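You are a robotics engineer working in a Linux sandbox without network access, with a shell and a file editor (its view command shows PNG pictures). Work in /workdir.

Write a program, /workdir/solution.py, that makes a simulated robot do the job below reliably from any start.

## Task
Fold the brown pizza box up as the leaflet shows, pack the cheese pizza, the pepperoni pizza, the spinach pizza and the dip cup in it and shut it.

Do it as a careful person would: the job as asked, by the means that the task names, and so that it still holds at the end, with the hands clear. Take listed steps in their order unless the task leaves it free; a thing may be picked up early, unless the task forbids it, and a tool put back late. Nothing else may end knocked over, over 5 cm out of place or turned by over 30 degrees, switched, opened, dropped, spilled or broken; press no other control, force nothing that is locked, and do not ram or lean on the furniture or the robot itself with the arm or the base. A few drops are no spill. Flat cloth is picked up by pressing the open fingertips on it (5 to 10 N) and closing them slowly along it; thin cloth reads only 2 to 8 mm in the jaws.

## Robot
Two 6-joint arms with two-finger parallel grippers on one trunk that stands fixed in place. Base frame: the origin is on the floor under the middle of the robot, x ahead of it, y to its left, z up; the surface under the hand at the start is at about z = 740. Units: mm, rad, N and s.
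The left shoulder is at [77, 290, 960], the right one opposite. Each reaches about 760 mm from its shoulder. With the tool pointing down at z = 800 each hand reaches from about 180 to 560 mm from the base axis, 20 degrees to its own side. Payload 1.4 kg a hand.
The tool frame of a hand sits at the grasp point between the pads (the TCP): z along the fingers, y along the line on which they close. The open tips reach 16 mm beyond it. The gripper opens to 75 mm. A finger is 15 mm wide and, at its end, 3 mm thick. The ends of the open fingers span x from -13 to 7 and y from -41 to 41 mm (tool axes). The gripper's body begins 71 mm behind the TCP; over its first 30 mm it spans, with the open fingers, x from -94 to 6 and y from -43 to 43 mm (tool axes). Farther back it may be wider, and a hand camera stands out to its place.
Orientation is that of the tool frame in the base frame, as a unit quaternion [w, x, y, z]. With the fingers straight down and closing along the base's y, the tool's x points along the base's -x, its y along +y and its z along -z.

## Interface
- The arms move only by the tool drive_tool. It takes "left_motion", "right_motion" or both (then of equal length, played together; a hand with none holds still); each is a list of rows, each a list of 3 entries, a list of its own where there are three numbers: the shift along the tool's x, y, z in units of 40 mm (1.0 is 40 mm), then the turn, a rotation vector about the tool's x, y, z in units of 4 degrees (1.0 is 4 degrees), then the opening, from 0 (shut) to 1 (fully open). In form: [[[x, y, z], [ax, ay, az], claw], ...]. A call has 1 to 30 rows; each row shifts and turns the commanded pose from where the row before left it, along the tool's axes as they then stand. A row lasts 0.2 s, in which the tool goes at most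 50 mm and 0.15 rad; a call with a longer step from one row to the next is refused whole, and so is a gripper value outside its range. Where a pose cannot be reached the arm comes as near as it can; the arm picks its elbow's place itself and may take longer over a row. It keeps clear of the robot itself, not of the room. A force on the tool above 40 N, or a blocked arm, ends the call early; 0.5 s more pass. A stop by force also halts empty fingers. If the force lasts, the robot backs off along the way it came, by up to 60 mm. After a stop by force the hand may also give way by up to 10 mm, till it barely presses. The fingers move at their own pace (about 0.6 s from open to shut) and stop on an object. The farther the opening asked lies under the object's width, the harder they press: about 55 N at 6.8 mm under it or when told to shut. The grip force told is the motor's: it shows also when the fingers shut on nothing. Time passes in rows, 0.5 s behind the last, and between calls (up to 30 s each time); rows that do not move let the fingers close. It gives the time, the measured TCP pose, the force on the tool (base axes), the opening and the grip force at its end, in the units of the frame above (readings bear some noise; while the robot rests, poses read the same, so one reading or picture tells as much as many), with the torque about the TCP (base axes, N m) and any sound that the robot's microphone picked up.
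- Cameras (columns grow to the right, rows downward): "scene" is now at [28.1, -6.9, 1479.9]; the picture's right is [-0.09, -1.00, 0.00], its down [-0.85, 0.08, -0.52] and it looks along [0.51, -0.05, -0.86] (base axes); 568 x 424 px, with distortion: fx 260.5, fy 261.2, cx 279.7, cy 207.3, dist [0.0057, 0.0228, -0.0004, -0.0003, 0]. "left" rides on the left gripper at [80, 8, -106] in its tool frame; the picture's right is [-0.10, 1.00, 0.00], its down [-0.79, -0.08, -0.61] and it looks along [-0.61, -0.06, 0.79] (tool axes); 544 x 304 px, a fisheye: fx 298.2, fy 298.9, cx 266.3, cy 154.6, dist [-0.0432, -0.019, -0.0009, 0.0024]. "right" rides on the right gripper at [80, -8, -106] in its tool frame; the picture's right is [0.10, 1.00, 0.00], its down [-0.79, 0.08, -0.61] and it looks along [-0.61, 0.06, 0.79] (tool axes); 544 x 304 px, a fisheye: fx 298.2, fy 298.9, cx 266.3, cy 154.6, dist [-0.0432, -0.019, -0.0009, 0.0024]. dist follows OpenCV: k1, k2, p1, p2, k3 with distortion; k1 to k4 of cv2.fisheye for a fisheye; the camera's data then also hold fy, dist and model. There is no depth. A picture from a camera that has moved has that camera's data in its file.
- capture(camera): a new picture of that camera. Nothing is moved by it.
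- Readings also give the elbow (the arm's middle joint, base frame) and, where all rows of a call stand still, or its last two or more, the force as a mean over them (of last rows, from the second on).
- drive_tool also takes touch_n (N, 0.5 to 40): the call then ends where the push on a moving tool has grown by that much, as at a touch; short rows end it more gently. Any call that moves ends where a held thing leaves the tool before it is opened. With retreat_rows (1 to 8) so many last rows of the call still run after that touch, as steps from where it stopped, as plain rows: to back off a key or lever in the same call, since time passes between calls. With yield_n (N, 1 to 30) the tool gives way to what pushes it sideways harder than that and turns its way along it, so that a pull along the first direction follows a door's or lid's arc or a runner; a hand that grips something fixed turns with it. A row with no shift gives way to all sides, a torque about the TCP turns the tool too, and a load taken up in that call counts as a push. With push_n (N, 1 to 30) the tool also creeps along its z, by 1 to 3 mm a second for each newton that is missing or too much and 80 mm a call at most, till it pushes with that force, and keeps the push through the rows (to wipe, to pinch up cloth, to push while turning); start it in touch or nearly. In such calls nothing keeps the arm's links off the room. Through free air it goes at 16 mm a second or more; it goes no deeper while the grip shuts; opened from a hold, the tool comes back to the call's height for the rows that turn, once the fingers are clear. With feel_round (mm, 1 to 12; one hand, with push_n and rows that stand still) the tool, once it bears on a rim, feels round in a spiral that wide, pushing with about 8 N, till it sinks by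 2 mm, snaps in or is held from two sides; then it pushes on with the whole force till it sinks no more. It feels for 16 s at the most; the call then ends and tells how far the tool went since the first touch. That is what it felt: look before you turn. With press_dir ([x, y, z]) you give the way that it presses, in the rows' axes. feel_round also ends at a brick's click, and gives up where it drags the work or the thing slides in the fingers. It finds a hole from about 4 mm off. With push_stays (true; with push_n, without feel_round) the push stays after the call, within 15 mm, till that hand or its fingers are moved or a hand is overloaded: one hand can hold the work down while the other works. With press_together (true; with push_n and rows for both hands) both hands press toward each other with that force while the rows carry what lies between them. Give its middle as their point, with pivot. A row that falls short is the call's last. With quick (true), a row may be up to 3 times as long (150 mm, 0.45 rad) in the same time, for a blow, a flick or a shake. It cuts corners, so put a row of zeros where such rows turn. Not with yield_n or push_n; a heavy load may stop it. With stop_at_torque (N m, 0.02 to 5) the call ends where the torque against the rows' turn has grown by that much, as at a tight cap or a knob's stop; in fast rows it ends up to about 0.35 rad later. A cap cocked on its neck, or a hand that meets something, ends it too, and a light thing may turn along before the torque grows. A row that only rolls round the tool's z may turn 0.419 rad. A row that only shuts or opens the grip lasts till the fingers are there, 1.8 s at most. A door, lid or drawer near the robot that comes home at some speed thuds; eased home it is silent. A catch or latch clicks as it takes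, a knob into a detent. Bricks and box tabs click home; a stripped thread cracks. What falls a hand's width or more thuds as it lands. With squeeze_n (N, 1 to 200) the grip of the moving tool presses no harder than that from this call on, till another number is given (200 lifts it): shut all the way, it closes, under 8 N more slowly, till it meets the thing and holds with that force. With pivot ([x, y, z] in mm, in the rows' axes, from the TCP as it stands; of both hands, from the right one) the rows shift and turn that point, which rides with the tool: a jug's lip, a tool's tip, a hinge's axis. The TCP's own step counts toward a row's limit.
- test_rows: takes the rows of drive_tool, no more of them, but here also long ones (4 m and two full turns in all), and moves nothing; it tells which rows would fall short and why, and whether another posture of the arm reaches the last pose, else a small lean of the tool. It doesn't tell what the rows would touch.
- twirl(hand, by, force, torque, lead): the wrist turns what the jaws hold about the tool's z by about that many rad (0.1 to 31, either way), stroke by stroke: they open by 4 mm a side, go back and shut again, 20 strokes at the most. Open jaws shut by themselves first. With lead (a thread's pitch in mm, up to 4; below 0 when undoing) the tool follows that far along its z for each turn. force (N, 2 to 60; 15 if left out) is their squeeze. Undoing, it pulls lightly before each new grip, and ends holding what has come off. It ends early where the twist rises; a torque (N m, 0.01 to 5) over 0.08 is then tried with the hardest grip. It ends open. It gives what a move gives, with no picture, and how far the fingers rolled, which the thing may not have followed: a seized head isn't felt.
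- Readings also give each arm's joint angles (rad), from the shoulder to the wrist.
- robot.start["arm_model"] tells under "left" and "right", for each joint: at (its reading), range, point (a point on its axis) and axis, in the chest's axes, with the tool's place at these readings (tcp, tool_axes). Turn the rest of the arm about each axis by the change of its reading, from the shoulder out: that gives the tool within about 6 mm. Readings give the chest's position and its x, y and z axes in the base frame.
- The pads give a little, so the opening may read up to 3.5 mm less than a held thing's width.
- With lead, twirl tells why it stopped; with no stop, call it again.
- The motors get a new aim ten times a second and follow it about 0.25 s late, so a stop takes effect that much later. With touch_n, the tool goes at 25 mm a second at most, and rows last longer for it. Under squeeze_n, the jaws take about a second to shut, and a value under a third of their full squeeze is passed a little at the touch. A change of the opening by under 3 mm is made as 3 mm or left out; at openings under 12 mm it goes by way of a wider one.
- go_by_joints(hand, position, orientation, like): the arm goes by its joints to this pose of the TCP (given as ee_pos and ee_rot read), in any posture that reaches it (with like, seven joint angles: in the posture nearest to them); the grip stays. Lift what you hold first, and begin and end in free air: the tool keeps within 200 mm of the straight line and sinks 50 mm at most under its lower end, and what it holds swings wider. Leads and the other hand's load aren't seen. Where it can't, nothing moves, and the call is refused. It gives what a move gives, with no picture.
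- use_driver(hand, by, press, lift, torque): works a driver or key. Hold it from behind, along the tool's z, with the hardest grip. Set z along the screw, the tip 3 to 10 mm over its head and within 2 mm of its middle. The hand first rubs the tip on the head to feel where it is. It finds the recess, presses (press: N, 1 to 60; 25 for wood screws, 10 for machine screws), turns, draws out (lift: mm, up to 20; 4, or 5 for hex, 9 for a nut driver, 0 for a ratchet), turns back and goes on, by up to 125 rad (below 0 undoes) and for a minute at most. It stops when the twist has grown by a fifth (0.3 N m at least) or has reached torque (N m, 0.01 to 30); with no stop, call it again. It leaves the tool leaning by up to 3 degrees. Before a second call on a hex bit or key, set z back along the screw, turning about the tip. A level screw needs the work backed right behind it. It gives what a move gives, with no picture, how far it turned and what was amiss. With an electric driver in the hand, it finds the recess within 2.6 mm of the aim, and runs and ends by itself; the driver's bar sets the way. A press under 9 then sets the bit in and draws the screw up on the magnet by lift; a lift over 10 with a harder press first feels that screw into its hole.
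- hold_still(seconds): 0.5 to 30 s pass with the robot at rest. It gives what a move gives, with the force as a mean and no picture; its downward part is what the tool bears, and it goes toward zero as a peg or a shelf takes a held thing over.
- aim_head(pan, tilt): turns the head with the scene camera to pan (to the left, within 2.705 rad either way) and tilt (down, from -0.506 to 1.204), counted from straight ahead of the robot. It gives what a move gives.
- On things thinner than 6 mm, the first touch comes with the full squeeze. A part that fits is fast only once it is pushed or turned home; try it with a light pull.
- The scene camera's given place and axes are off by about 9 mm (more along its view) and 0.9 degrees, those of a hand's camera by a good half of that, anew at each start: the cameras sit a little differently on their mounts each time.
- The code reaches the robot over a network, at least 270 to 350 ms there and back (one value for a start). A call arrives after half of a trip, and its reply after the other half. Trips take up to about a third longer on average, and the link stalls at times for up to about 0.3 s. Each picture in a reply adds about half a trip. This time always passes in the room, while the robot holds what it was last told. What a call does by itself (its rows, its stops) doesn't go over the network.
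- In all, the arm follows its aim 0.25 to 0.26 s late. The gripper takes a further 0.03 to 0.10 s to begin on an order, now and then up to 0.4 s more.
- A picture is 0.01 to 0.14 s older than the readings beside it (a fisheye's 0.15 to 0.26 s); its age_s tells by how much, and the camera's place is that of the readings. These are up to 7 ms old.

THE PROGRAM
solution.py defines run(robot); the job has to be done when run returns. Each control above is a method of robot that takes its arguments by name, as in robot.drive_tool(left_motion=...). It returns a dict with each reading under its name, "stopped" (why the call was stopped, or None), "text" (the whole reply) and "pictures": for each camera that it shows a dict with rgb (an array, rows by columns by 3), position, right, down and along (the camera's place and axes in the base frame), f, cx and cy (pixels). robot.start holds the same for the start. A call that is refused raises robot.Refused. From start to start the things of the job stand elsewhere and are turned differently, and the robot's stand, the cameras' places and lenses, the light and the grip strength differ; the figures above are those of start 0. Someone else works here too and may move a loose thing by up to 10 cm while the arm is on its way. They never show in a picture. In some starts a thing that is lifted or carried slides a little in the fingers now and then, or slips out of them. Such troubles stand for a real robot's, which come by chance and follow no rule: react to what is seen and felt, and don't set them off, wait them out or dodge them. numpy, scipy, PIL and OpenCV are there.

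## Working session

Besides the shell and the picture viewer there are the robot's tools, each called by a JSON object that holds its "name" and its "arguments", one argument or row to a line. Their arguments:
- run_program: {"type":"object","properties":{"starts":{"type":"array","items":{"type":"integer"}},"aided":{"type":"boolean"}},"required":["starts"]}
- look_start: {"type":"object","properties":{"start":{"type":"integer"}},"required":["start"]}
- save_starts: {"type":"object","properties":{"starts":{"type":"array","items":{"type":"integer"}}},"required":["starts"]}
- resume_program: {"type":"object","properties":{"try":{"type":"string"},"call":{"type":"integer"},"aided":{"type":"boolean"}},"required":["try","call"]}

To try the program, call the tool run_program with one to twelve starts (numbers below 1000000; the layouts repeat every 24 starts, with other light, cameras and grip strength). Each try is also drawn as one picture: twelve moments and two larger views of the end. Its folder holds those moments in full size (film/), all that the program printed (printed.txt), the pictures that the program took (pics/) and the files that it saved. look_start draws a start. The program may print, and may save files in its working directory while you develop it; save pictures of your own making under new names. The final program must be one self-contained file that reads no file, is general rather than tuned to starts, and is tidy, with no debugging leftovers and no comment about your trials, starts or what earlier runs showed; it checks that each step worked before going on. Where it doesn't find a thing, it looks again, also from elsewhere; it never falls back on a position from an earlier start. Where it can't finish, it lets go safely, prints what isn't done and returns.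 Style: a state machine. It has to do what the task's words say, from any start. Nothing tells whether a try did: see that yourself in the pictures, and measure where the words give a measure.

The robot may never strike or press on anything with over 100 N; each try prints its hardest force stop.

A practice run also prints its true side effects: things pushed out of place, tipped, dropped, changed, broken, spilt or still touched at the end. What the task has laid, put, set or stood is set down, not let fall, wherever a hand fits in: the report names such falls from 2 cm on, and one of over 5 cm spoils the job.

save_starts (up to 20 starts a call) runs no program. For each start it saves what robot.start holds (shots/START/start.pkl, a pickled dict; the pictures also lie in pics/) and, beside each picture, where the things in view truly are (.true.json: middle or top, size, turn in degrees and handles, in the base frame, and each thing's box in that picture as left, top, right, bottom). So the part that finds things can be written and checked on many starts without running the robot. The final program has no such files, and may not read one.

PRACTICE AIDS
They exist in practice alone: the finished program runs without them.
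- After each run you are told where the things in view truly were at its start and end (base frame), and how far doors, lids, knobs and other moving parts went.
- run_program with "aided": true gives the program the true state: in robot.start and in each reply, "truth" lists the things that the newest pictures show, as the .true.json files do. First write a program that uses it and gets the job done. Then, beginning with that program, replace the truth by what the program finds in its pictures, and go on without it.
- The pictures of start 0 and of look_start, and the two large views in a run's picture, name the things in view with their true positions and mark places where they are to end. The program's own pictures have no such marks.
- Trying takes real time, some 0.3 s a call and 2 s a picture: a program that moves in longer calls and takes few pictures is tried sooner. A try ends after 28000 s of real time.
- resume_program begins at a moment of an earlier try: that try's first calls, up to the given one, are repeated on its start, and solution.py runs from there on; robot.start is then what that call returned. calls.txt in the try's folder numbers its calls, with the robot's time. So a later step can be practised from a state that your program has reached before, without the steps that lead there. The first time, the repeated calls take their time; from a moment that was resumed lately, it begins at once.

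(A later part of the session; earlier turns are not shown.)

```bash
cd /workdir; cat src/f_hands.py
```

```text
# ---------------------------------------------------------------- what the hands do

def leanings(tilts, ways=8, rolls=8):
    """Tool axes that lean from plumb by each of these tilts, all ways round and in all rolls, and the tilt of each."""
    circle = lambda n: rot(Z, np.arange(n) * 360 / n)[:, :, 0]
    pairs = [(rot(axis, tilt) @ plumb(way), tilt) for tilt in tilts for axis in circle(ways if tilt else 1) for way in circle(rolls)]
    return tuple(np.array(part) for part in zip(*pairs))


class Crease:
    """The crease of a panel, across from a point of its free edge."""
    SPRING = .026    # N mm for each degree that it is bent from its rest and each mm of its length

    def __init__(self, box, name, spot):
        _, at, out, _ = PANELS[name]
        flat = box.folded({name: 0})
        self.name, self.width = name, (spot - at) @ out
        self.foot = flat.place(name, spot - out * self.width)
        self.out, self.up = flat.ways(name)
        self.length = np.ptp(PANELS[name][3] @ np.cross(out, Z)[:2])
        self.rest = box.angles[name]

    def along(self, angle):
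        return self.out * np.cos(np.radians(angle)) + self.up * np.sin(np.radians(angle))

    def normal(self, angle):
        return self.along(angle + 90)

    def at(self, angle, radius, behind=0.):
        return self.foot + self.along(angle) * radius - self.normal(angle) * behind

    def moment(self, angle):
        """What it takes to bend it so far: it springs, and beyond a limit it also takes a set."""
        return self.SPRING * self.length * np.clip(angle - self.rest, 0, .4 * angle + 7)

    def scoop(self, sign, lean, end, hangs, pry):
        """Strokes by which the outer finger of the open hand takes a panel up and bends it over. A panel that lies on the table is
        first pried up by a push of so many newtons on its edge, so that the finger can get under it."""
        def aim(angle, under, push, shift=0 * Z, bears=1):
            grip = np.interp(angle, (55, 100), (1, .45))
            tip = V(4, 37.5 * grip * sign, 16)
            point = self.at(angle, self.width) - np.interp(angle, (35, 90), (under, 12)) * Z
            point = point if angle < 90 else self.at(angle, self.width - np.interp(angle, (90, 120), (12, 16)), 1.5)
            level = np.interp(angle, (35, 60, 120, 145, 170), (push, *bend * V(1, 1, .74, .32)))
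            level *= np.clip((angle - self.rest + 10) / 50, 0, 1) if self.rest > 30 else 1
            force = Z * np.interp(angle, (0, 10, 45, 100, 130, 170), (3, 8, 7, 0, -.9 * bend, -1.6 * bend)) - self.out * level
            force = force * bears if point[2] > TABLE + .5 or hangs else V(*force[:2] * bears, -7)
            return Aim(point + shift, rot(self.out, lean) @ plumb(self.out, sign * Y, tip), grip, tip, force, springy=angle > 65)

        strokes, start, bend = [], self.rest * (self.rest > 15), 1.8 * self.length / self.width
        if not start and not hangs:
            up = [aim(angle, 1.5, pry) for angle in range(5, 36, 5)] + [aim(30, 1.5, 12), aim(25, 1.5, 4), aim(22, 1.5, 0, 15 * self.out, 0)]
            strokes = [[aim(0, 1.5, 0, 8 * self.out, 0)], [aim(0, 1.5, 6), aim(0, 1.5, .9 * pry)], up]
            start = 9
        under = 8 if hangs else min(1.5 + self.width * np.sin(np.radians(start)), 12)
        marks = [start] + [mark for mark in (40, 76, 96, 114, 132, 150) if start + 15 < mark < end - 8] + [end]
        arcs = [[aim(angle, under, 10) for angle in np.linspace(a, b, int((b - a) / 6) + 2)[1:]] for a, b in zip(marks, marks[1:])]
        arcs[0][:1] = aim(start, under, 12).steps_to(arcs[0][0], 8)
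        if end > 130:
            arcs.append([arcs[-1][-1].but(force=2.6 * bend * self.normal(end + 8), springy=False)])
        back = np.linspace(end, .6 * end - 18, 6)
        return [*strokes, [aim(start, under, 0, (12 + start / 20) * self.out, 0)], [aim(start, under, 12)], *arcs,
                [aim(angle, 12, 0, bears=max(1 - k / 3, 0)) for k, angle in enumerate(back)] + [aim(back[-1], 12, 0, 5 * self.out + 25 * Z, 0)]]

    def roll(self, sign, lean, first, end, rest, righting):
        """Strokes by which a hand takes an upright ear loosely between its fingers, from above, and rolls it round its crease.
        To spare the wrist's range, the hand stands aslant to the ear till that has reached the first angle.
        The roll pushes a loose side out, so the hand at last pinches the ear and draws the side in by so many degrees."""
        down = np.cross(self.out, self.up) * -np.sign(np.cross(self.out, self.up)[2])

        def aim(angle, grip=.2, pushes=1):
            slant = np.clip(first - angle, 0, 48)
            R = lean @ frame(down, sign * self.along(angle + slant))
            play = max(6 - slant / 25 - 10 * abs(R[:, 2] @ self.normal(angle)) / (R[:, 2] @ down), 0)
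            return Aim(self.at(angle, 38, -play * pushes) + 9.5 * down, R, grip + .25 * np.tan(np.radians(slant)), V(2, 0, 6), squeeze=10)

        way = [aim(angle) for angle in np.linspace(self.rest, end, 20)[1:]]
        way[-1] = way[-1].but(force=self.normal(end) * self.moment(end) / 38)
        held = aim(rest, 0, 0)
        drawn = held.shifted(np.radians(righting) * (30 * self.along(90) + 46 * down))
        righted = [held] * 6 + held.steps_to(drawn.but(force=3 * down), 6) + [drawn.but(force=3 * down)] * 10
        return [[aim(self.rest, .5, 0)], [aim(self.rest, .2, 0)], way,
                [aim(angle, .2, 0) for angle in np.linspace(end, rest, 8)] + (righted if righting else [])
                + [drawn.but(grip=.35)] * 2 + [held.shifted(-35 * down, grip=.35)]]


class Front(Crease):
    """The front wall, the wall top and the inner wall, which roll up together. The curl is the sum of the upper two creases."""
    SPRING, INNER = .04, 44.2

    def __init__(self, box, x):
        super().__init__(box, 'front wall', V(x, -144.5, 0))
        self.curl = box.angles['wall top'] + box.angles['inner wall']

    def touch(self, wall, curl, radius, behind=0.):
        """A point of the inner wall, and the force there that holds all three creases so."""
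        top = 3.5 * self.along(wall + np.clip(curl - 10, curl / 2, 96))
        knee = self.at(wall, self.width) + top
        point = knee + top + radius * self.along(wall + curl) - behind * self.normal(wall + curl)
        levers = np.cross(np.cross(self.out, self.up), [point - self.foot, point - knee])
        moments = self.moment(wall), np.interp(curl - self.curl, (0, 24, 100), (0, 170, 250))
        return point, levers.T @ np.linalg.solve(levers @ levers.T + 30 * np.eye(2), moments)

    def scoop(self, sign, lean):
        """Strokes by which the outer finger of the open hand pries the edge up, gets under it and bends all three creases."""
        def aim(wall, curl, under, push, shift=0 * Z, bears=1):
            grip = np.interp(wall + curl, (70, 130), (1, .45))
            tip = V(4, 37.5 * grip * sign, 16)
            point, force = self.touch(wall, curl, self.INNER) if wall + curl < 90 else self.touch(wall, curl, self.INNER - 12, 1.5)
            force = force - np.interp(wall, (20, 50), (push, 0)) * unit(point - self.foot) + np.interp(wall, (30, 55), (5, 0)) * Z
            point = point - np.interp(wall + curl, (40, 89, 90), (under, max(under, 12 * (under > 2)), 0)) * Z
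            force = force * bears if point[2] > TABLE + .5 else V(*force[:2] * bears, -7)
            return Aim(point + shift, rot(self.out, lean) @ plumb(self.out, sign * Y, tip), grip, tip, force)

        strokes, wall, curl = [], self.rest, self.curl
        if wall + curl / 2 < 14:
            beside, grasp = aim(0, 0, 1.5, 0, 8 * self.out, 0), [aim(0, 0, 1.5, 11)]
            pry = lambda *pairs: [aim(0, 0, 1.5, 7)] + [aim(a, .9 * a, 1.5, push) for a, push in pairs]
            strokes = [[beside], grasp, pry((2, 5), (4, 5), (7, 5), (4, 4), (2, 2)) + [aim(1, 1, 1.5, 0, 3 * self.out, 0), beside], grasp,
                       pry(*((a, 5) for a in (2, 4, 7, 10, 14, 18, 22, 26, 30)), (22, 3), (15, 1)) + [aim(12, 8, 1.5, 0, 6 * self.out, 0)]]
            wall, curl = 8, 2
        way = [(a, np.interp(a, (wall, 45, 90), (curl, max(curl, 36), 66))) for a in np.arange(90, wall + 2, -5)[::-1]] + [(90, c) for c in range(72, 103, 6)]
        arc = [aim(a, c, 12, 2) for a, c in way]
        back = [aim(a, c, 12, 0, bears=max(1 - k / 4, 0)) for k, (a, c) in enumerate(np.linspace(way[-1], (45, 42), 7))]
        return [*strokes, [aim(wall, curl, 12, 0, 9 * self.out, 0)], [aim(wall, curl, 12, 3)], arc[:5], arc[5:-6], arc[-6:], back + [back[-1].shifted(8 * self.out + 25 * Z)]]

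    def tuck(self, sign, lean):
        """Strokes by which one finger curls the inner wall over and down, while the other comes to bear on the front wall's top.
        The jaws shut aslant, which lifts the inner wall, so that its tabs slide over the floor and do not jam."""
        corner = self.at(90, self.width + .5, 1.5)

        def aim(wall, curl, behind=1.5):
            point, force = self.touch(wall, curl, 33, behind)
            R = rot(np.cross(Z, self.out), -np.interp(curl, (105, 145), (0, 17))) @ rot(self.out, lean) @ plumb(np.cross(self.out, Z) * sign)
            grip = (58 if curl <= 100 else (point - corner) @ R[:, 1] * sign + np.interp(curl, (118, 145), (19, 0))) / 75
            tip = V(4, (37.5 * grip + np.interp(wall + curl, (150, 180), (3, 0))) * sign, 16)
            force = force if curl < 100 else -np.interp(curl, (120, 145), (1, 4)) * self.out - np.interp(curl, (125, 145), (8, 13)) * Z
            return Aim(point, R, grip, tip, force)

        way = np.linspace((self.rest, self.curl), (90, np.clip(self.curl + 34, 78, 98)), 9)
        last = aim(90, 155).by_tip(TIPS).but(force=-4 * self.out - 6 * Z, squeeze=45)
        shut = last.shifted(7 * sign * -last.R[:, 1], grip=0., force=-5 * self.out - 12 * Z)
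        seated = shut.shifted(4 * self.out + Z, R=rot(np.cross(self.out, Z), 10) @ shut.R, force=-3 * self.out - 18 * Z)
        away = seated.but(grip=.5, force=0 * Z)
        return [[aim(*way[0], 14).but(force=0 * Z)], [aim(*pair) for pair in way], [aim(90, c) for c in range(int(way[-1][1]) + 6, 121, 6)],
                [aim(90, c) for c in range(125, 156, 5)], [last, last.towards(shut, .5)] + [shut] * 8, [seated] * 4,
                [seated.but(squeeze=13)] * 6, [seated.but(squeeze=8)] * 6, [away] * 3 + [away.shifted(-38 * away.R[:, 2])]]


class Lid(Crease):
    """The back wall and the lid, which rise together, and the flap at their end. The slope is the sum of the first two creases."""
    LENGTH, FLAP = 183.3, 39.3

    def __init__(self, box):
        super().__init__(box, 'back wall', V(0, 144.4, 0))
        self.slope, self.flap = self.rest + box.angles['lid'], box.angles['flap']
        self.hinge = np.cross(self.out, Z)

    def touch(self, wall, slope, radius, behind=0.):
        return self.at(wall, self.width) + radius * self.along(slope) - behind * self.normal(slope)

    def push(self, sign, lean, wall, slope, radius, tilt, grip=0., off=0.):
        """The aim of a hand whose leading finger pushes on the lid's outside."""
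        R = rot(self.out, lean) @ rot(self.hinge, -tilt) @ plumb(self.out, sign * Y)
        force = self.normal(slope) * np.interp(slope, (self.slope, 115, 180), (0, 170, 230)) / radius
        return Aim(self.touch(wall, slope, radius, 2 + off), R, grip, V(2, -sign * (37.5 * grip + 2), 16), force)

    def lift(self, sign, lean):
        """Strokes by which a hand lifts the lid by its flap, so that it stays off the table, then gets under it,
        slides down past its crease and brings the back wall upright."""
        def pinch(slope, grip=0., off=0.):
            along = self.along(slope + self.flap)
            R = rot(self.normal(slope + self.flap), lean) @ frame(-along, sign * self.hinge)
            return Aim(self.touch(.4 * slope, slope, self.LENGTH) + (self.FLAP - 17 + off) * along, R, grip, squeeze=14)

        def aim(wall, slope, radius):
            tilt = np.interp(slope, (30, 58), (38, 62))
            under = (self.LENGTH - radius) * np.tan(np.radians(max(102 - tilt - slope, 0)))
            pushed = self.push(self.roll_of(pinch(0)), 0, wall, slope, radius, tilt, off=min(under, 25))
            return pushed.but(force=self.normal(slope) * self.moment(wall) / (radius + self.width))

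        def way(*marks):
            return [aim(*mark) for a, b in zip(marks, marks[1:]) for mark in np.linspace(a, b, 6)[1:]]

        start, lid = max(self.slope, 0), max(self.slope - self.rest, 11)
        under, raised, near = (5, 11, 163), (30, 58, 163), (50, 50 + lid, -2)
        first = aim(*under if self.slope < 54 else (max(self.rest, 30), self.slope, 0)).but(force=0 * Z)
        strokes = [[pinch(start, .6, 30), pinch(start, .6)], [pinch(start)] * 4, [pinch(slope) for slope in np.linspace(start, 58, 12)[1:]],
                   [pinch(slope) for slope in (46, 34, 22)] + [pinch(20, .5)] * 2 + [pinch(20, .5, 35)]] if self.slope < 14 else []
        strokes.append([first.shifted(150 * self.out + 90 * Z if self.slope >= 54 else 60 * self.out + 130 * Z), first.shifted(60 * self.out), first])
        strokes += [way(under, raised), way(raised, (37, 62, 90), near)] if self.slope < 54 else []
        back = [aim(wall, wall + lid, -4).but(force=0 * Z) for wall in (80, 65, 50)]
        return [*strokes, way(near, (70, 70 + lid, -6), (93, 93 + lid, -6)), back + [back[-1].shifted(150 * self.out + 50 * Z)]]

    def roll_of(self, aim):
        return np.sign(aim.R[:, 1] @ self.out)

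    def lower(self, sign, lean, slope):
        """The aim of an open hand whose one finger pushes the lid over, near its crease, so that the back wall is upright
        before the wings get to the ears. The other finger comes to stand behind the back wall."""
        tilt = np.interp(slope, (75, 120, 140, 156, 172), (62, 50, 42, 34, 21))
        wall, grip = np.interp(slope, (self.slope, 115), (self.rest, 90)), np.interp(slope, (125, 155), (.88, .75))
        return self.push(sign, lean, wall, slope, 55, tilt, grip)

    def felt_by(self, hand):
        """How far the box has slid toward its back, and the lid's slope, from the fingertips of the hand that lowers it."""
        tip = hand.aim.tip
        slid = (hand.now(tip * [1, 0, 1] - np.sign(tip) * Y * hand.width / 2).point - self.foot) @ self.out - CARD / 2
        lever = hand.now(tip).point - self.at(90, self.width) - slid * self.out
        return slid, np.degrees(np.arctan2(lever @ Z, lever @ self.out) % (2 * np.pi) + 1 / norm(lever))

    def guide(self, before, height, push=0., tilt=-1.):
        """The aim of open fingers whose sides make a steep ramp for the flap's edge, so far before the lid's crease and so high."""
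        point = self.foot - before * self.out + (height - CARD / 2) * Z
        return Aim(point, frame(rot(self.hinge, tilt) @ -Z, self.out), .9, V(6, 0, 15), push * self.out)


class Hands(Rig):
    """Looks, presses and folds."""
    AXES, TILTS = leanings((0, 15, 30, 42, 54))

    def stances(self, hand, points, costs, obstacles, avoid=None, limit=50., grip=0.):
< truncated lines 225-234 >
...rt) or cost[part[0]] > best[0]:
                break
            gaps = self.clearance(hand, q[part], grip, obstacles) + 2
            if avoid is not None:
                gaps = np.minimum(gaps, gap(hand.balls(q[part], grip, GUARD), avoid) - 14)
            total = cost[part] + np.where(gaps > 2, np.maximum(20 - gaps, 0) / 8, np.inf)
            point, axes = divmod(part[total.argmin()], len(R))
            best = min(best, (total.min(), Aim(points[point], R[axes], grip)), key=lambda pair: pair[0])
        return best

    def land(self, hand, aim, depth=15.):
        """Comes down on the surface that lies about at the aim. Tells whether it is there."""
        self.move(hand, aim.shifted(5 * Z), speed=10)
        free = hand.force[2]
        for down in np.arange(1, depth, 1.7):
            self.move(hand, aim.shifted(-down * Z), speed=3)
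            if hand.force[2] > np.clip(free + 3, 4.5, 6):
                self.felt(hand, aim.point[2] - .5)
                return True
        return False

    def press(self, hand, aim, force):
        """Presses the shut fingertips on the card."""
        self.travel(hand, aim.shifted(16 * Z))
        if not self.land(hand, aim):
            raise Trouble('nothing is felt under the fingertips')
        self.move(hand, hand.aim.but(point=V(*hand.aim.point[:2], hand.now().point[2]), force=-Z * force), still=2)
        self.bear_down(hand, force)

    def bear_down(self, hand, force):
        """Goes a little deeper till the hand presses down with about that force."""
        for _ in range(3):
            short = force - (hand.force[2] - hand.load()[2]) / 2
            if short > 2.5:
                self.move(hand, hand.aim.shifted(-Z * min(short / 2, 4)), speed=1.5, still=2)

    def expect_box(self):
        """Makes sure that nobody has moved the box since it was last looked at."""
        if self.whereabouts(self.view(), [self.box], 130, 300):
            raise Trouble('the box is not where it was')

    def whereabouts(self, view, guesses, span, margin=60):
        """The box's rough place if a view shows it, by that margin, away from where it is thought to be, else None."""
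        plan = Plan(view)
        score, box = plan.search([guess.moved(*guess.centre[:2], guess.yaw + turn) for guess in guesses for turn in range(-48, 49, 3)], span)
        if self.box: say('whereabouts', (box.centre - self.box.centre)[:2], box.yaw - self.box.yaw, score - plan.search(guesses, 4)[0])
        return box if not self.box or score > plan.search(guesses, 4)[0] + margin else None

    def let_up(self, *hands):
        """Ends a press without dragging the card."""
        self.follow({hand: [hand.aim.shifted(4 * Z, force=0 * Z), hand.aim.shifted(30 * Z, force=0 * Z)] for hand in hands}, speed=9)

    def bearing(self, stance, aims):
        """The aims of a working hand and of the other, which presses the card down and bears against it.
        The level part of each force is turned toward that other hand, so that the box does not swing round."""
        pairs = []
        for aim in aims:
            level, toward = aim.force * [1, 1, 0], unit((stance.point - aim.point) * [1, 1, 0])
            if not stance.grip and level @ toward > .8 * norm(level) > 0:
                level = toward * (level @ level) / (level @ toward)
            pairs.append((aim.but(force=level + aim.force[2] * Z), stance.but(force=stance.force[2] * Z - .6 * level)))
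        return zip(*pairs)

    def work(self, hand, aims, **options):
        holder = self.other(hand)
        self.follow(dict(zip((hand, holder), self.bearing(holder.aim, aims))), **options)

    def viewpoints(self, hand, targets, distances):
        """Aims from which the hand's camera sees one of the targets just ahead of the open fingers, and their joints."""
        R = self.AXES[self.TILTS < 45][:, None, None]
        offset = hand.mount[0] - TIPS + V(-.44, 0, .9) * V(*distances)[:, None]
        points = np.array(targets)[:, None] - apply(R, offset)
        R = np.broadcast_to(R, (*points.shape, 3)).reshape(-1, 3, 3)
        points = points.reshape(-1, 3)
        q, other = hand.joints(points, R, TIPS), self.other(hand)
        good = np.flatnonzero((slack(q) > 8) & (points[:, 2] > TABLE + 75))
        good = good[(self.clearance(hand, q[good], 1, self.obstacles()) > 25)
                    & (gap(hand.balls(q[good], 1, GUARD), other.balls(other.sent, other.aim.grip, GUARD)) > 25)]
        return [Aim(points[i], R[i], 1.) for i in good], q[good]

    def look_from(self, hand, aim):
        self.travel(hand, aim)
        self.move(hand, aim, still=2)
        return self.view(hand)

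    def vantage(self, names, earlier):
        """The hand and the aim, away from those of the earlier views, from which the edges best show how these creases stand.
        An edge shows well by its flutes or against the table."""
        box, options = self.box, []
        moving = box.carried(names[:1])
        motions = np.array([box.folded({name: box.angles[name] + 1}).rim[0] - box.rim[0] for name in names])
        target = box.rim[0][box.CUT & moving].mean(0)
        for hand in self.hands:
            for aim in self.viewpoints(hand, [target], (200, 250))[0]:
                view = hand.lens_at(aim)
                index, point, across, backed = view.outline(box, box.CUT)
                ground = view.on_level(point, TABLE)
                clear = ~backed & (ground[:, 0] > self.table_edge + 10) & (self.before_leaflet(ground) > 0)
                weight = np.where(clear | ((box.rim[2][index] * unit(view.p - point)).sum(1) > .4), 1, .3)
                shifts = ((view.project(point + motions[:, index]) - view.project(point)) * across).sum(-1) * weight * moving[index]
                told = np.linalg.slogdet(shifts @ shifts.T + np.eye(len(names)))[1] / len(names) + np.log((clear & ~moving[index]).sum() + 10)
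                told -= sum(6 * max(.7 - norm(unit(view.p - target) - unit(other.p - target)), 0) for other in earlier)
                options.append((told - abs(hand.command(aim) - hand.q).max() / 5, hand, aim))
        for _, hand, aim in sorted(options, key=lambda option: -option[0])[:20]:
            if self.route(hand, aim)[2] > 5:
                return hand, aim
        raise Trouble('no hand can get a view of the box')

    def calibrate(self, hand, looks=6):
        """Looks at the flat blank from the postures that show much of it and tell most about the arm's errors."""
        first, views = 12 * self.hands.index(hand), []
        aims, q = self.viewpoints(hand, [self.box.at(x, y) for x in (-50, 50) for y in (-110, 0, 120, 250)], (230, 290))
        shown = np.array([hand.lens_at(aim).shows(self.box.rim[0][self.box.CUT][::6], 20).mean() for aim in aims])
        seen = np.array([hand.dependence(joints) for joints in q]) / np.repeat([1.2, .3], 3)[:, None]
        known, told = np.linalg.inv(self.doubt[first:first + 12, first:first + 12]), seen.transpose(0, 2, 1) @ seen
        for _ in range(looks):
            choice = (np.linalg.slogdet(known + told)[1] - .25 * abs(q - hand.q).max(1) - 6 * np.maximum(.55 - shown, 0)).argmax()
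            known, shown[choice] = known + told[choice], 0
            views.append(self.look_from(hand, aims[choice]))
        shifts = [shift for view in views if (shift := hand.camera_shift(view)) is not None]
        hand.shift = np.median(shifts, 0) if shifts else hand.shift
        for view in views:
            hand.place_camera(view)
            looks -= self.fit(view, least=.75)
        if looks > 2:
            raise Trouble(f'the {hand.name} camera does not find the blank')

    def drag(self, goal, spots):
        """Slides the box to the goal with both hands pressed on it, each on one of its flat spots. They creep on the card,
        so they go farther than it does."""
        box, stance, avoid = self.box, {}, None
        way = [box.moved(*(box.centre + (goal.centre - box.centre) * share * 1.3)[:2], box.yaw + (goal.yaw - box.yaw) * share * 1.5)
               for share in np.linspace(0, 1, 7)]
        for hand, flat in zip(self.hands[::-box.lid_side], spots):
            ends = np.array([[end.at(x, y, CARD) for x, y in flat] for end in (box, way[-1])])
            reach = norm((ends - hand.arm.base)[..., :2])
            nearest = ends[..., 0].min(0)
            costs = np.maximum(reach - 430, 0).sum(0) / 40 + np.maximum(375 - nearest, 0) / 6 + 99 * (nearest < self.table_edge + 20)
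            _, aim = self.stances(hand, ends[0], costs, self.obstacles(), avoid)
            if aim is None:
                raise Trouble('no place to press on the box')
            spot = (aim.point - box.centre) @ box.axes
            stance[hand] = spot, aim
            avoid = hand.sweep([aim.but(point=step.at(*spot)) for step in way])
        for hand, (_, aim) in stance.items():
            self.press(hand, aim, 10)
        plans = {}
        for hand, (spot, _) in stance.items():
            points = [hand.aim.point + step.at(*spot) - box.at(*spot) for step in way]
            pulls = 4.3 * unit(np.gradient(points, axis=0))
            plans[hand] = [hand.aim.but(point=point, force=pull - 10 * Z) for point, pull in zip(points, pulls)]
        self.box = goal
        self.unsettle(10, 2.5)
        self.follow(plans, speed=8, still=2)
        for _ in range(2):
            lags = {hand: (aims[-1].point - hand.now().point) * [1, 1, 0] for hand, aims in plans.items()}
            self.follow({hand: [hand.aim.shifted(lag + 4 * unit(lag))] for hand, lag in lags.items()}, speed=6, still=2)
        self.follow({hand: [hand.aim.but(point=hand.now().point, force=-10 * Z)] for hand in plans}, speed=8)
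        self.let_up(*self.hands)

    def brace(self, worker, aims, spots, boxes, limit, grip):
        """The cost and the aim of the best press for the other hand while the worker goes through its aims.
        Shut fingertips have to stand in the line of the push, and the arms had better not cross."""
        points = np.array([self.box.at(x, y, CARD) for x, y in spots])
        start = max(aims, key=lambda aim: norm(aim.force[:2]))
        off_line = np.degrees(np.arccos(np.clip(unit((points - start.point)[:, :2]) @ unit(start.force[:2]), -1, 1))) * (not grip)
        costs = (off_line / 16) ** 2 + norm(points - start.point) / 150 + self.variety(len(points))
        costs += np.maximum((points - start.point)[:, 1] * worker.arm.side - 40, 0) / 30
        costs[(points[:, 0] < self.table_edge + 15 + 35 * grip) | (off_line > 33)] = np.inf
        for thing, foot in self.feet.items():
            costs[norm(points - foot) < thing.width / 2 + 12 + 37 * grip] = np.inf
        hands, (centres, radii) = (worker, self.other(worker)), worker.sweep(aims)
        for margin in (0, 8, 16, 30):
            cost, stance = self.stances(hands[1], points, costs, self.obstacles(*boxes), (centres, radii + margin), limit, grip)
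            if not stance or min(gap(*(hand.balls(hand.command(aim), aim.grip, GUARD) for hand, aim in zip(hands, pair)))
                                 for pair in zip(*self.bearing(stance.but(force=-25 * Z), aims))) > 13:
                return cost, stance
        return limit, None

    def strain(self, hand, aims):
        """How awkward these aims are for a hand; endless where it cannot go through them."""
        q = np.array([hand.joints(aim.point, aim.R, aim.tip) for aim in aims])
        loaded = min(slack(hand.command(aim)) for aim in aims)
        if slack(q).min() < 2 or loaded < -2:
            return np.inf
        grips, loose = np.array([aim.grip for aim in aims]), self.obstacles(None)
        standing = self.box.folded(dict.fromkeys(self.outcomes[-1], 0)).balls
        over = gap(hand.balls(q, grips, HULL[HULL[:, 3] < -45]), standing).min()
        room = min(self.clearance(hand, q, grips, loose).min(), gap(hand.ends(q, grips), loose).min() - 3, over - 3)
        return np.inf if room < -1 else max(20 - slack(q).min(), 0) / 8 + max(3 - loaded, 0) / 2 + max(6 - room, 0) / 4 + max(22 - over, 0) / 10

    def variety(self, size=None):
        """A little chance in the costs, so that a step that has failed is tried in another way."""
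        return self.chance.random(size) * min(self.failures, 3)

    def team(self, options, spots, boxes, grip=0.):
        """Of the options (cost, hand, parts of its aims), the best together with a press of the other hand on one of the spots."""
        best = 20., None
        options = [(cost + self.strain(hand, sum(parts, [])[::2]) + self.variety(), hand, parts) for cost, hand, parts in options]
        for cost, hand, parts in sorted(options, key=lambda option: option[0])[:16]:
            if cost + 1 < best[0]:
                aims = sum((part[::-3] for part in parts), [parts[0][0], parts[0][0].shifted(25 * Z)])
                more, stance = self.brace(hand, aims, spots, boxes, best[0] - cost, grip)
                if stance:
                    best = cost + more, (hand, parts, stance)
        if best[1] is None:
            raise NoRoom('the two hands find no room')
        hand, parts, stance = best[1]
        say('team', round(best[0], 1), hand.name, (parts[0][0].point - self.box.centre) @ self.box.axes, parts[0][0].R[:, 2].round(2).tolist(), 'holder', (stance.point - self.box.centre) @ self.box.axes, stance.R[:, 2].round(2).tolist())
        return best[1]

    def bend(self, hand, strokes, stance, press, dwell, more):
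        """One hand presses the card down; the other makes its strokes on a panel, with so many newtons more than planned where
        the card springs, and dwells before the last, which lets it go."""
        holder, first, offset, slips = self.other(hand), strokes[0][0].but(force=0 * Z), 0 * Z, 0
        self.park(hand)
        self.unsettle(3, 1)
        self.press(holder, stance, press)
        self.expect_box()
        self.travel(hand, first.shifted(22 * Z))
        if strokes[0][0].force[2] < 0 and self.land(hand, first):
            offset = (hand.now(first.tip).point[2] - TABLE) * Z
        for stroke in strokes[:-1]:
            aims = [aim.shifted(offset, force=aim.force + more * aim.springy * unit(aim.force * [1, 1, 0])) for aim in stroke]
            self.work(hand, aims, speed=5, squeeze_n=stroke[-1].squeeze)
            peek(hand, 'stroke')
            ahead = (hand.now(hand.aim.tip).point - hand.aim.point) @ unit(hand.aim.force * [1, 1, 0])
            more += .15 * (np.clip(ahead, 0, 12) - ahead) * hand.aim.springy
            slips = (slips + 1) * (ahead > 20)
            if slips > 1 or ahead > 45:
                self.work(hand, [hand.aim.but(force=0 * Z)], speed=10)
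                raise Trouble('the finger has slipped off the card')
        peek(hand, 'over', 0)
        self.wait(dwell)
        self.work(hand, strokes[-1], speed=10, squeeze_n=strokes[-1][-1].squeeze)
        self.assume()
        self.park(hand)
        self.let_up(holder)
```

```bash
cd /workdir; cat src/c_box.py src/d_wares.py; cat dev/hook.py
```

```text
# ---------------------------------------------------------------- the box

CARD = 3.


def mirrored(half):
    return half + [(-x, y) for x, y in half[::-1]]


def blank():
    """The panels: parent, a point of the crease, the way out from it, outline. Flat, from the base's middle, y toward the lid."""
    panels = {'base': (None, (0, 0), (0, 1), mirrored([(91.5, -96.6), (91.5, 96.6)])),
              'front wall': ('base', (0, -96.6), (0, -1), mirrored([(93, -144.5), (93, -96.6)])),
              'wall top': ('front wall', (0, -144.5), (0, -1), mirrored([(89, -151.5), (89, -144.5)])),
              'inner wall': ('wall top', (0, -151.5), (0, -1), mirrored([(86.4, -195.7), (89, -151.5)])),
              'back wall': ('base', (0, 96.6), (0, 1), mirrored([(92, 96.6), (92, 144.4)])),
              'lid': ('back wall', (0, 144.4), (0, 1), mirrored([(87, 144.4), (87, 327.7)])),
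              'flap': ('lid', (0, 327.7), (0, 1), mirrored([(82.5, 327.7), (70.7, 367)]))}
    for end, sign in (('near ', -1), ('far ', 1)):
        for name, parent, at, out, outline in (
                ('side', 'base', (91.5, 0), (1, 0), [(91.5, -93), (140, -93), (140, 93), (91.5, 93)]),
                ('front ear', end + 'side', (0, -93), (0, -1), [(94.5, -151.7), (128, -151.7), (138, -131), (138, -93), (94.5, -93)]),
                ('back ear', end + 'side', (0, 93), (0, 1), [(94.5, 93), (138, 93), (138, 130), (128, 148), (94.5, 148)]),
                ('tab', 'inner wall', (0, -195.7), (0, -1), [(34, -198.7), (66, -198.7), (68, -195.7), (32, -195.7)]),
                ('wing', 'lid', (87, 0), (1, 0), [(87, 150), (97, 152), (108, 161), (119, 177), (127.7, 198), (127.7, 304.5), (87, 321.3)])):
            panels[end + name] = (parent, (sign * at[0], at[1]), (sign * out[0], out[1]), [(sign * x, y) for x, y in outline[::sign]])
    return {name: (parent, V(*at, 0), V(*out, 0), V(*outline)) for name, (parent, at, out, outline) in panels.items()}


PANELS = blank()
NAMES = list(PANELS)


def within(name, flat):
    """Which of the flat points lie on that panel."""
    corners = PANELS[name][3]
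    sides = np.roll(corners, -1, 0) - corners
    inward = sides[:, ::-1] * [-1, 1]
    return (flat[..., :2] @ inward.T > (corners * inward).sum(1)).all(-1)


def borders(pitch=4.):
    """Points along the panels' borders: panel, place, direction, outward normal, and whether it is a cut edge."""
    rows = []
    for i, name in enumerate(NAMES):
        corners = PANELS[name][3]
        for a, b in zip(corners, np.roll(corners, -1, 0)):
            t, n = unit(b - a), int(norm(b - a) / pitch)
            rows += [(i, *(a + (b - a) * (k + .5) / n), 0, *t, 0, t[1], -t[0], 0) for k in range(n)]
    rows = np.array(rows)
    cut = ~np.any([within(name, rows[:, 1:4] + .3 * rows[:, 7:]) for name in NAMES], 0)
    return rows[:, 0].astype(int), rows[:, 1:4], rows[:, 4:7], rows[:, 7:], cut


class Box:
    """Where the box's base lies and how far each crease is folded. Its x points away from the robot, its y to the lid."""
    OWNER, POINT, ALONG, OUT, CUT = borders()

    def __init__(self, x, y, yaw, lid_side, angles=None):
        self.centre, self.yaw, self.lid_side = V(x, y, TABLE), yaw, lid_side
        self.angles = dict(angles or dict.fromkeys(NAMES, 0.))

    @staticmethod
    def range_of(name):
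        return -50 if name.endswith(('ear', 'flap')) else 0, 95 if 'wall' in name else 125

    def moved(self, x, y, yaw):
        return Box(x, y, yaw, self.lid_side, self.angles)

    def folded(self, angles):
        return Box(*self.centre[:2], self.yaw, self.lid_side, {**self.angles, **angles})

    @cached_property
    def axes(self):
        return rot(Z, self.yaw) * [1, self.lid_side, 1]

    def at(self, x, y, z=0.):
        return self.centre + self.axes @ V(x, y, z)

    def holds(self, point):
        return (abs((point - self.centre) @ self.axes)[:2] < 72).all()

    def folds(self, names):
        return sum(self.angles[name] for name in names)

    @cached_property
    def frames(self):
        """For each panel the axes and origin that take it from the flat blank to its place."""
        frames = {None: (self.axes, self.centre + Z * CARD / 2)}
        for name, (parent, at, out, _) in PANELS.items():
            (R, origin), fold = frames[parent], rot(np.cross(out, Z), self.angles[name])
            frames[name] = (R @ fold, origin + R @ (at - fold @ at))
        return [frames[name] for name in NAMES]

    def place(self, name, flat):
        """Where a point of a panel is; flat z counts from the card's middle toward the box's inside."""
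        R, origin = self.frames[NAMES.index(name)]
        return origin + R @ flat

    def ways(self, name):
        """A panel's way out from its crease, and its normal toward the box's inside."""
        R = self.frames[NAMES.index(name)][0]
        return R @ PANELS[name][2], R[:, 2]

    @cached_property
    def rim(self):
        """The border points in place, with their direction, outward normal and their panel's normal."""
        R, origin = (np.array(part)[self.OWNER] for part in zip(*self.frames))
        return apply(R, self.POINT) + origin, apply(R, self.ALONG), apply(R, self.OUT), R[:, :, 2]

    def carried(self, names):
        """Which border points move with the creases of these panels."""
        moves = {None: False}
        for name, (parent, *_) in PANELS.items():
            moves[name] = name in names or moves[parent]
        return np.array([moves[name] for name in NAMES])[self.OWNER]

    @cached_property
    def balls(self):
        """Small balls all over the panels that stand up."""
        points = [self.rim[0][::2]]
        for (R, origin), (*_, corners) in zip(self.frames, PANELS.values()):
            grid = np.stack(np.meshgrid(*(np.arange(a + 12, b, 24) for a, b in zip(corners.min(0), corners.max(0)))), -1)
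            points.append(origin + grid.reshape(-1, 2) @ R[:, :2].T)
        points = np.concatenate(points)
        return np.r_[[self.centre], points[points[:, 2] > TABLE + 5]], 2.

    def hits(self, eye, points, owners):
        """The share of the way from the eye to each point at which that ray first meets a panel other than the point's owner."""
        share = np.full(points.shape[:-1], np.inf)
        for i, (R, origin) in enumerate(self.frames):
            start, ray = (eye - origin) @ R, (points - eye) @ R
            k = -start[2] / np.where(abs(ray[..., 2]) < 1e-6, 1e-6, ray[..., 2])
            met = within(NAMES[i], start + ray * k[..., None]) & (k > 0) & (owners != i)
            share = np.where(met, np.minimum(share, k), share)
        return share


# ---------------------------------------------------------------- the things to be packed

CIRCLE = rot(Z, np.arange(0, 360, 7.5))[:, :, 0]


@dataclass(frozen=True)
class Thing:
    """A round thing with a disc on its top, a pizza's sauce or the cup's lid. Its colours are those of the middle, the disc's rim,
    what is next to that and what is round about, each as redness, blueness, brightness and unevenness."""
    name: str
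    width: float
    height: float
    disc: float         # the disc's radius
    level: float        # its height over the foot
    contrast: tuple     # weights of redness, blueness and brightness that set it off
    colours: tuple
    leeway: float       # how badly its colours may fit

    def balls(self, middle):
        """Balls all round its side, for any leading axes of its middle."""
        return middle[..., None, :] + CIRCLE[::6] * (self.width - self.height) / 2, np.full(8, self.height / 2 + 1)


def pizza(topping, leeway, *colours):
    return Thing(topping + ' pizza', 55, 17, 20.8, 15, (1, .3, 0), (*colours, (.5, -.12, -.1, .12)), leeway)


THINGS = (pizza('cheese', 60, (.5, -.29, .44, .09), (.81, -.34, -.1, .1), (.69, -.21, 0, .08)),
          pizza('pepperoni', 60, (.92, -.12, -.28, .19), (.92, -.19, -.24, .12), (.71, -.18, -.06, .07)),
          pizza('spinach', 30, (.34, -.3, .15, .12), (.72, -.29, -.09, .11), (.65, -.2, 0, .08)),
          Thing('dip cup', 46, 20, 23.9, 20, (0, .7, .4), ((.26, .26, .52, .01), (.3, .23, .46, .04), (.41, .11, .12, .08), (.45, -.06, -.14, .12)), 28))
WOOD = (.52, -.08, .1, .03), (.54, -.1, .02, .04), (.54, -.1, -.02, .06), (.48, -.08, -.05, .14)


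def sightings(view, level=27., lenience=1., cell=2.5):
    """For each thing the places at that level, likeliest first, where a view shows its colours rather than those of bare wood,
    but not on the leaflet's paper."""
    grid = np.stack(np.meshgrid(np.arange(150, 900, cell), np.arange(-650, 650, cell), [TABLE + level], indexing='ij'), -1)[:, :, 0]
    shown, radius, rings = view.colours(grid), np.hypot(*np.mgrid[-15:16, -15:16]) * cell, []
    shown = cv2.GaussianBlur(shown, (0, 0), 2.4 / cell) if view.fisheye else shown
    for inner, outer in ((0, 12), (18, 22), (23, 27), (32, 37)):
        ring = ((radius >= inner) & (radius < outer)).astype(np.float32)
        mean, square = (cv2.filter2D(image, -1, ring / ring.sum()) for image in (shown, shown[..., 0] ** 2))
        rings.append(np.dstack([mean, np.sqrt(abs(square - mean[..., 0] ** 2))]))
    leeway = V([.05, .12, .07, .04], [.07, .12, .09, .04], [.05, .05, .07, .03], [.2, .07, .15, .15])

    def misfit_of(colours):
        off = np.stack(rings, 2) - colours
        return (((off - off[:, :, :3].mean(2, keepdims=True) * [.3, .3, .7, 0]) / leeway) ** 2).sum((2, 3))

    misfits, wood, found, around = {thing: misfit_of(thing.colours) for thing in THINGS}, misfit_of(WOOD), {}, np.ones((25, 25))
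    paper = cv2.blur(((shown[..., 1] > .1) & (shown[..., 2] > .15)).astype(np.float32), (40, 40)) > .27
    best = cv2.erode(np.min(list(misfits.values()), 0), around)
    for thing, misfit in misfits.items():
        likely = (misfit == cv2.erode(misfit, around)) & (misfit < np.minimum(best + 6, wood)) & (misfit < thing.leeway * lenience) & ~paper & view.shows(grid, 8)
        found[thing] = grid[likely][np.argsort((2 * misfit - best)[likely])]
    return found


def locate(view, thing, top):
    """The middle of a thing's foot, from a close view of its disc near that place; None if there is no such disc.
    The disc's size and the colour round it tell whether the thing stands on a board or on the table."""
    radii, radius = np.arange(13, 32, .5), thing.disc
    for reach in (6, 4, 2.5):
        tint = cv2.GaussianBlur(view.colours(top + CIRCLE[:, None] * radii[:, None]) @ V(*thing.contrast), (5, 1), 0)
        fall = (tint[:, :-4] - tint[:, 4:]) * (abs(radii[2:-2] - radius) < reach)
        edges, weight, terms = radii[2:-2][fall.argmax(1)], np.clip(fall.max(1), 1e-3, .2), np.c_[CIRCLE[:, :2], np.ones(len(CIRCLE))]
        fit = V(0, 0, radius)
        for scale in (4, 2, 1, .7):
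            trust = weight / (1 + ((terms @ fit - edges) / scale) ** 2)
            fit = np.linalg.lstsq(terms * trust[:, None], edges * trust, rcond=None)[0]
        top, radius = top + V(*fit[:2], 0), fit[2]
    share = (abs(terms @ fit - edges) < 1.2).mean()
    ray = top - view.p
    height = view.p[2] + ray[2] * thing.disc / radius - thing.level - TABLE
    say('disc', thing.name, round(share, 2), round(radius, 2), round(height, 1))
    if share < .55 or not -15 < height < 27:
        return None
    green = is_green(np.log(sample(view.rgb, view.project(top + CIRCLE * 35 - thing.level * Z)) + 12.)).mean()
    say('disc green', green)
    ground = TABLE + BOARD * (height - BOARD / 2 > 25 * (green - .4))
    return view.on_level(top, ground + thing.level) - thing.level * Z


# ---- development only
import pickle, base64, sys, traceback
np.set_printoptions(precision=1, suppress=True, linewidth=200)
TRUE = {}
def true_name(n, side):
    n = n[16:].replace('lid wing', 'wing').replace('lid flap', 'flap')
    for a, b in (('left ', 'near '), ('right ', 'far '))  if side > 0 else (('left ', 'far '), ('right ', 'near ')):
        if n.startswith(a): return b + n[len(a):]
    return n
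class Spy:
    def __init__(s, robot, n): s.r = robot; s.start = robot.start; s.n = n; s.Refused = robot.Refused; s.last = robot.start; s.take(robot.start); s.log = open('detail.txt', 'a')
    def take(s, r):
        for t in r.get('truth', []): TRUE[t['name']] = dict(t, call=s.n)
    def __getattr__(s, name):
        def call(**kw):
            r = getattr(s.r, name)(**kw); s.n += 1; s.take(r); s.last = r; s.clock = r.get('clock', getattr(s, '_c', 0)); s._c = s.clock
            for l in r.get('text', '').split('\n'):
                if 'leant' in l or l.startswith('heard'): print(f'#{s.n}', l)
            return r
        if name.startswith('_'): raise AttributeError(name)
        return call
def true_angles(job, fresh=True):
    return {true_name(n, job.rig.box.lid_side): t['now'] for n, t in TRUE.items() if 'now' in t and (not fresh or t['call'] == job.rig.robot.n)}
def true_pose(job):
    t = TRUE['brown pizza box']; return V(*t['centre'][:2], t['yaw'] if job.rig.box.lid_side > 0 else t['yaw'] % 360 - 180)
JOB = None
def log(*a): print(f'#{JOB.rig.robot.n}', *a, file=JOB.rig.robot.log, flush=True)
def say(*a):
    log(*a)
    if a[0] not in QUIET: print(*a)
QUIET = ('stroke', 'over', 'press', 'beside', 'tuck', 'down', 'rub', 'free', 'seen', 'goes on after', 'whereabouts', 'place', 'team', 'disc', 'disc green', 'slope', 'width', 'transfer', 'moved px', '')
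def tell(hand, tag=''):
    b = JOB.rig.box; now = hand.now(hand.aim.tip)
    say(tag, hand.name[0], 'tip', (now.point - b.centre) @ b.axes, 'off', (now.point - hand.aim.point) @ b.axes, 'load', hand.load() @ b.axes, 'F', hand.force, 'w', hand.width)
def show(tag=''):
    if not TRUE: return
    new = {k: round(v) for k, v in true_angles(JOB).items() if abs(v - SHOWN.get(k, 0)) > 1.5}; SHOWN.update(new)
    say(tag, 'TRUE', true_pose(JOB), TRUE['brown pizza box']['tilt'], new)
SHOWN = {}
def peek(hand, tag, level=1):
    if TRUE and PEEK > level: JOB.rig.view(hand); show(tag)
def truly(thing): return V(*TRUE[thing.name]['centre']) - Z * thing.height / 2 if thing.name in TRUE else ''
def vdump(v): return dict(p=v.p, R=v.R, rgb=v.rgb, f=v.f, c=v.c, dist=v.dist, fisheye=v.fisheye, share=v.share)
def measured(job, free, views):
    rig = job.rig; since = rig.robot.n - 9; got = dict(rig.box.angles); guesses = [rig.box]
    if not TRUE: say('got', *(round(got[n]) for n in free))
    truth = lambda: {true_name(n, rig.box.lid_side): t['now'] for n, t in TRUE.items() if 'now' in t and t['call'] >= since}
    T = truth()
    if TRUE: say('got', *(f'{round(got[n])}/{round(T.get(n, -99))}' for n in free)); show('')
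    pickle.dump(dict(views=[vdump(v) for v in views], free=free, creases=job.fold.creases, outcomes=rig.outcomes, true=T, stale=true_angles(job, False), got=got, edge=rig.table_edge, leaflet=rig.leaflet,
                     box=(*rig.box.centre[:2], rig.box.yaw, rig.box.lid_side, got), seen=(*guesses[0].centre[:2], guesses[0].yaw, guesses[0].lid_side, guesses[0].angles)), open(f'insp{rig.robot.n:04d}.pkl', 'wb'))
    if CHEAT: rig.box = rig.box.folded({n: a for n, a in T.items() if n in free})
_view = Rig.view
def view_hook(self, hand=None):
    v = _view(self, hand)
    if JOB.rig.box is not None:
        pickle.dump(dict(p=v.p, R=v.R, depends=v.depends, noise=v.noise, doubt=self.doubt, box=dict(centre=self.box.centre, yaw=self.box.yaw, lid_side=self.box.lid_side, angles=self.box.angles), true=true_angles(JOB, False) if TRUE else None, fresh=true_angles(JOB) if TRUE else None,
                         pose=true_pose(JOB) if TRUE else None, rgb=v.rgb, f=v.f, c=v.c, dist=v.dist, fisheye=v.fisheye), open(f'view{self.robot.n:04d}.pkl', 'wb'))
    return v
Rig.view = view_hook
_fit = Rig.fit
def fit_hook(self, view, *a, **k):
    ok = _fit(self, view, *a, **k); b = self.box
    log('fit', 'hand' if view.fisheye else 'scene', f'{view.share:.2f}', V(*b.centre[:2], b.yaw), 'err', V(*b.centre[:2], b.yaw) - true_pose(JOB) if 'brown pizza box' in TRUE else '')
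    return ok
Rig.fit = fit_hook
_follow = Rig.follow
def follow_hook(self, plans, *a, **k):
    try: _follow(self, plans, *a, **k)
    finally:
        who = sys._getframe(1); who = who.f_back if who.f_code.co_name in ('move', 'work') else who
        for hand in plans:
            b = self.box; now = hand.now(hand.aim.tip)
            print(f'#{self.robot.n}', who.f_code.co_name, hand.name[0], 'aim', (hand.aim.point - b.centre) @ b.axes, 'off', (now.point - hand.aim.point) @ b.axes, 'f', hand.aim.force @ b.axes, 'load', hand.load() @ b.axes, 'F', hand.force @ b.axes, 'w', hand.width, self.robot.last.get('heard', ''), *[l for l in self.robot.last['text'].split('\n') if 'leant' in l], file=self.robot.log, flush=True)
Rig.follow = follow_hook
def thing_named(n): return next(t for t in THINGS if t.name == n)
class Pk(pickle.Pickler):
    def reducer_override(s, o):
        if isinstance(o, View): return object.__new__, (View,), dict(f=o.f, c=o.c, dist=o.dist, fisheye=o.fisheye, rgb=o.rgb[..., :0].copy(), hidden=o.hidden.astype(np.uint8))
        return (thing_named, (o.name,)) if isinstance(o, Thing) else NotImplemented
    def persistent_id(s, o): return ('cls', 'thing_named') if o is thing_named else 'robot' if isinstance(o, Spy) else ('cls', o.__name__) if isinstance(o, type) and globals().get(o.__name__) is o and o.__name__ != 'Rotation' else None
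def run(robot):
    global JOB
    import io
    if RESUME:
        class Un(pickle.Unpickler):
            def persistent_load(s, k): return spy if k == 'robot' else globals()[k[1]]
        spy = Spy(robot, RESUME[0]); JOB, state, old = Un(io.BytesIO(__import__('zlib').decompress(base64.b64decode(RESUME[1])))).load(); TRUE.update({k: v for k, v in old.items() if k not in TRUE}); state = FIRST or state; [JOB.rig.__dict__.setdefault(*kv) for kv in dict(failures=0, chance=np.random.default_rng(0)).items()]
    else:
        spy = Spy(robot, 0); JOB = Job(spy); state = 'survey'
    count = 0
    while state and state != LAST and (count := count + 1) <= MOST:
        try: state = JOB.step(state)
        except Exception: traceback.print_exc(limit=-3, file=sys.stdout); return
        if state not in ('inspect', 'choose'): Pk(open(f'ck{spy.n:04d}.pkl', 'wb')).dump((JOB, state, TRUE)); log(f'== {state if state != "make_fold" else JOB.fold.plan[5:]} t={spy.clock:.0f}'); print(f'[{spy.n} {state if state != "make_fold" else JOB.fold.plan[5:]}]', end=' ')
```

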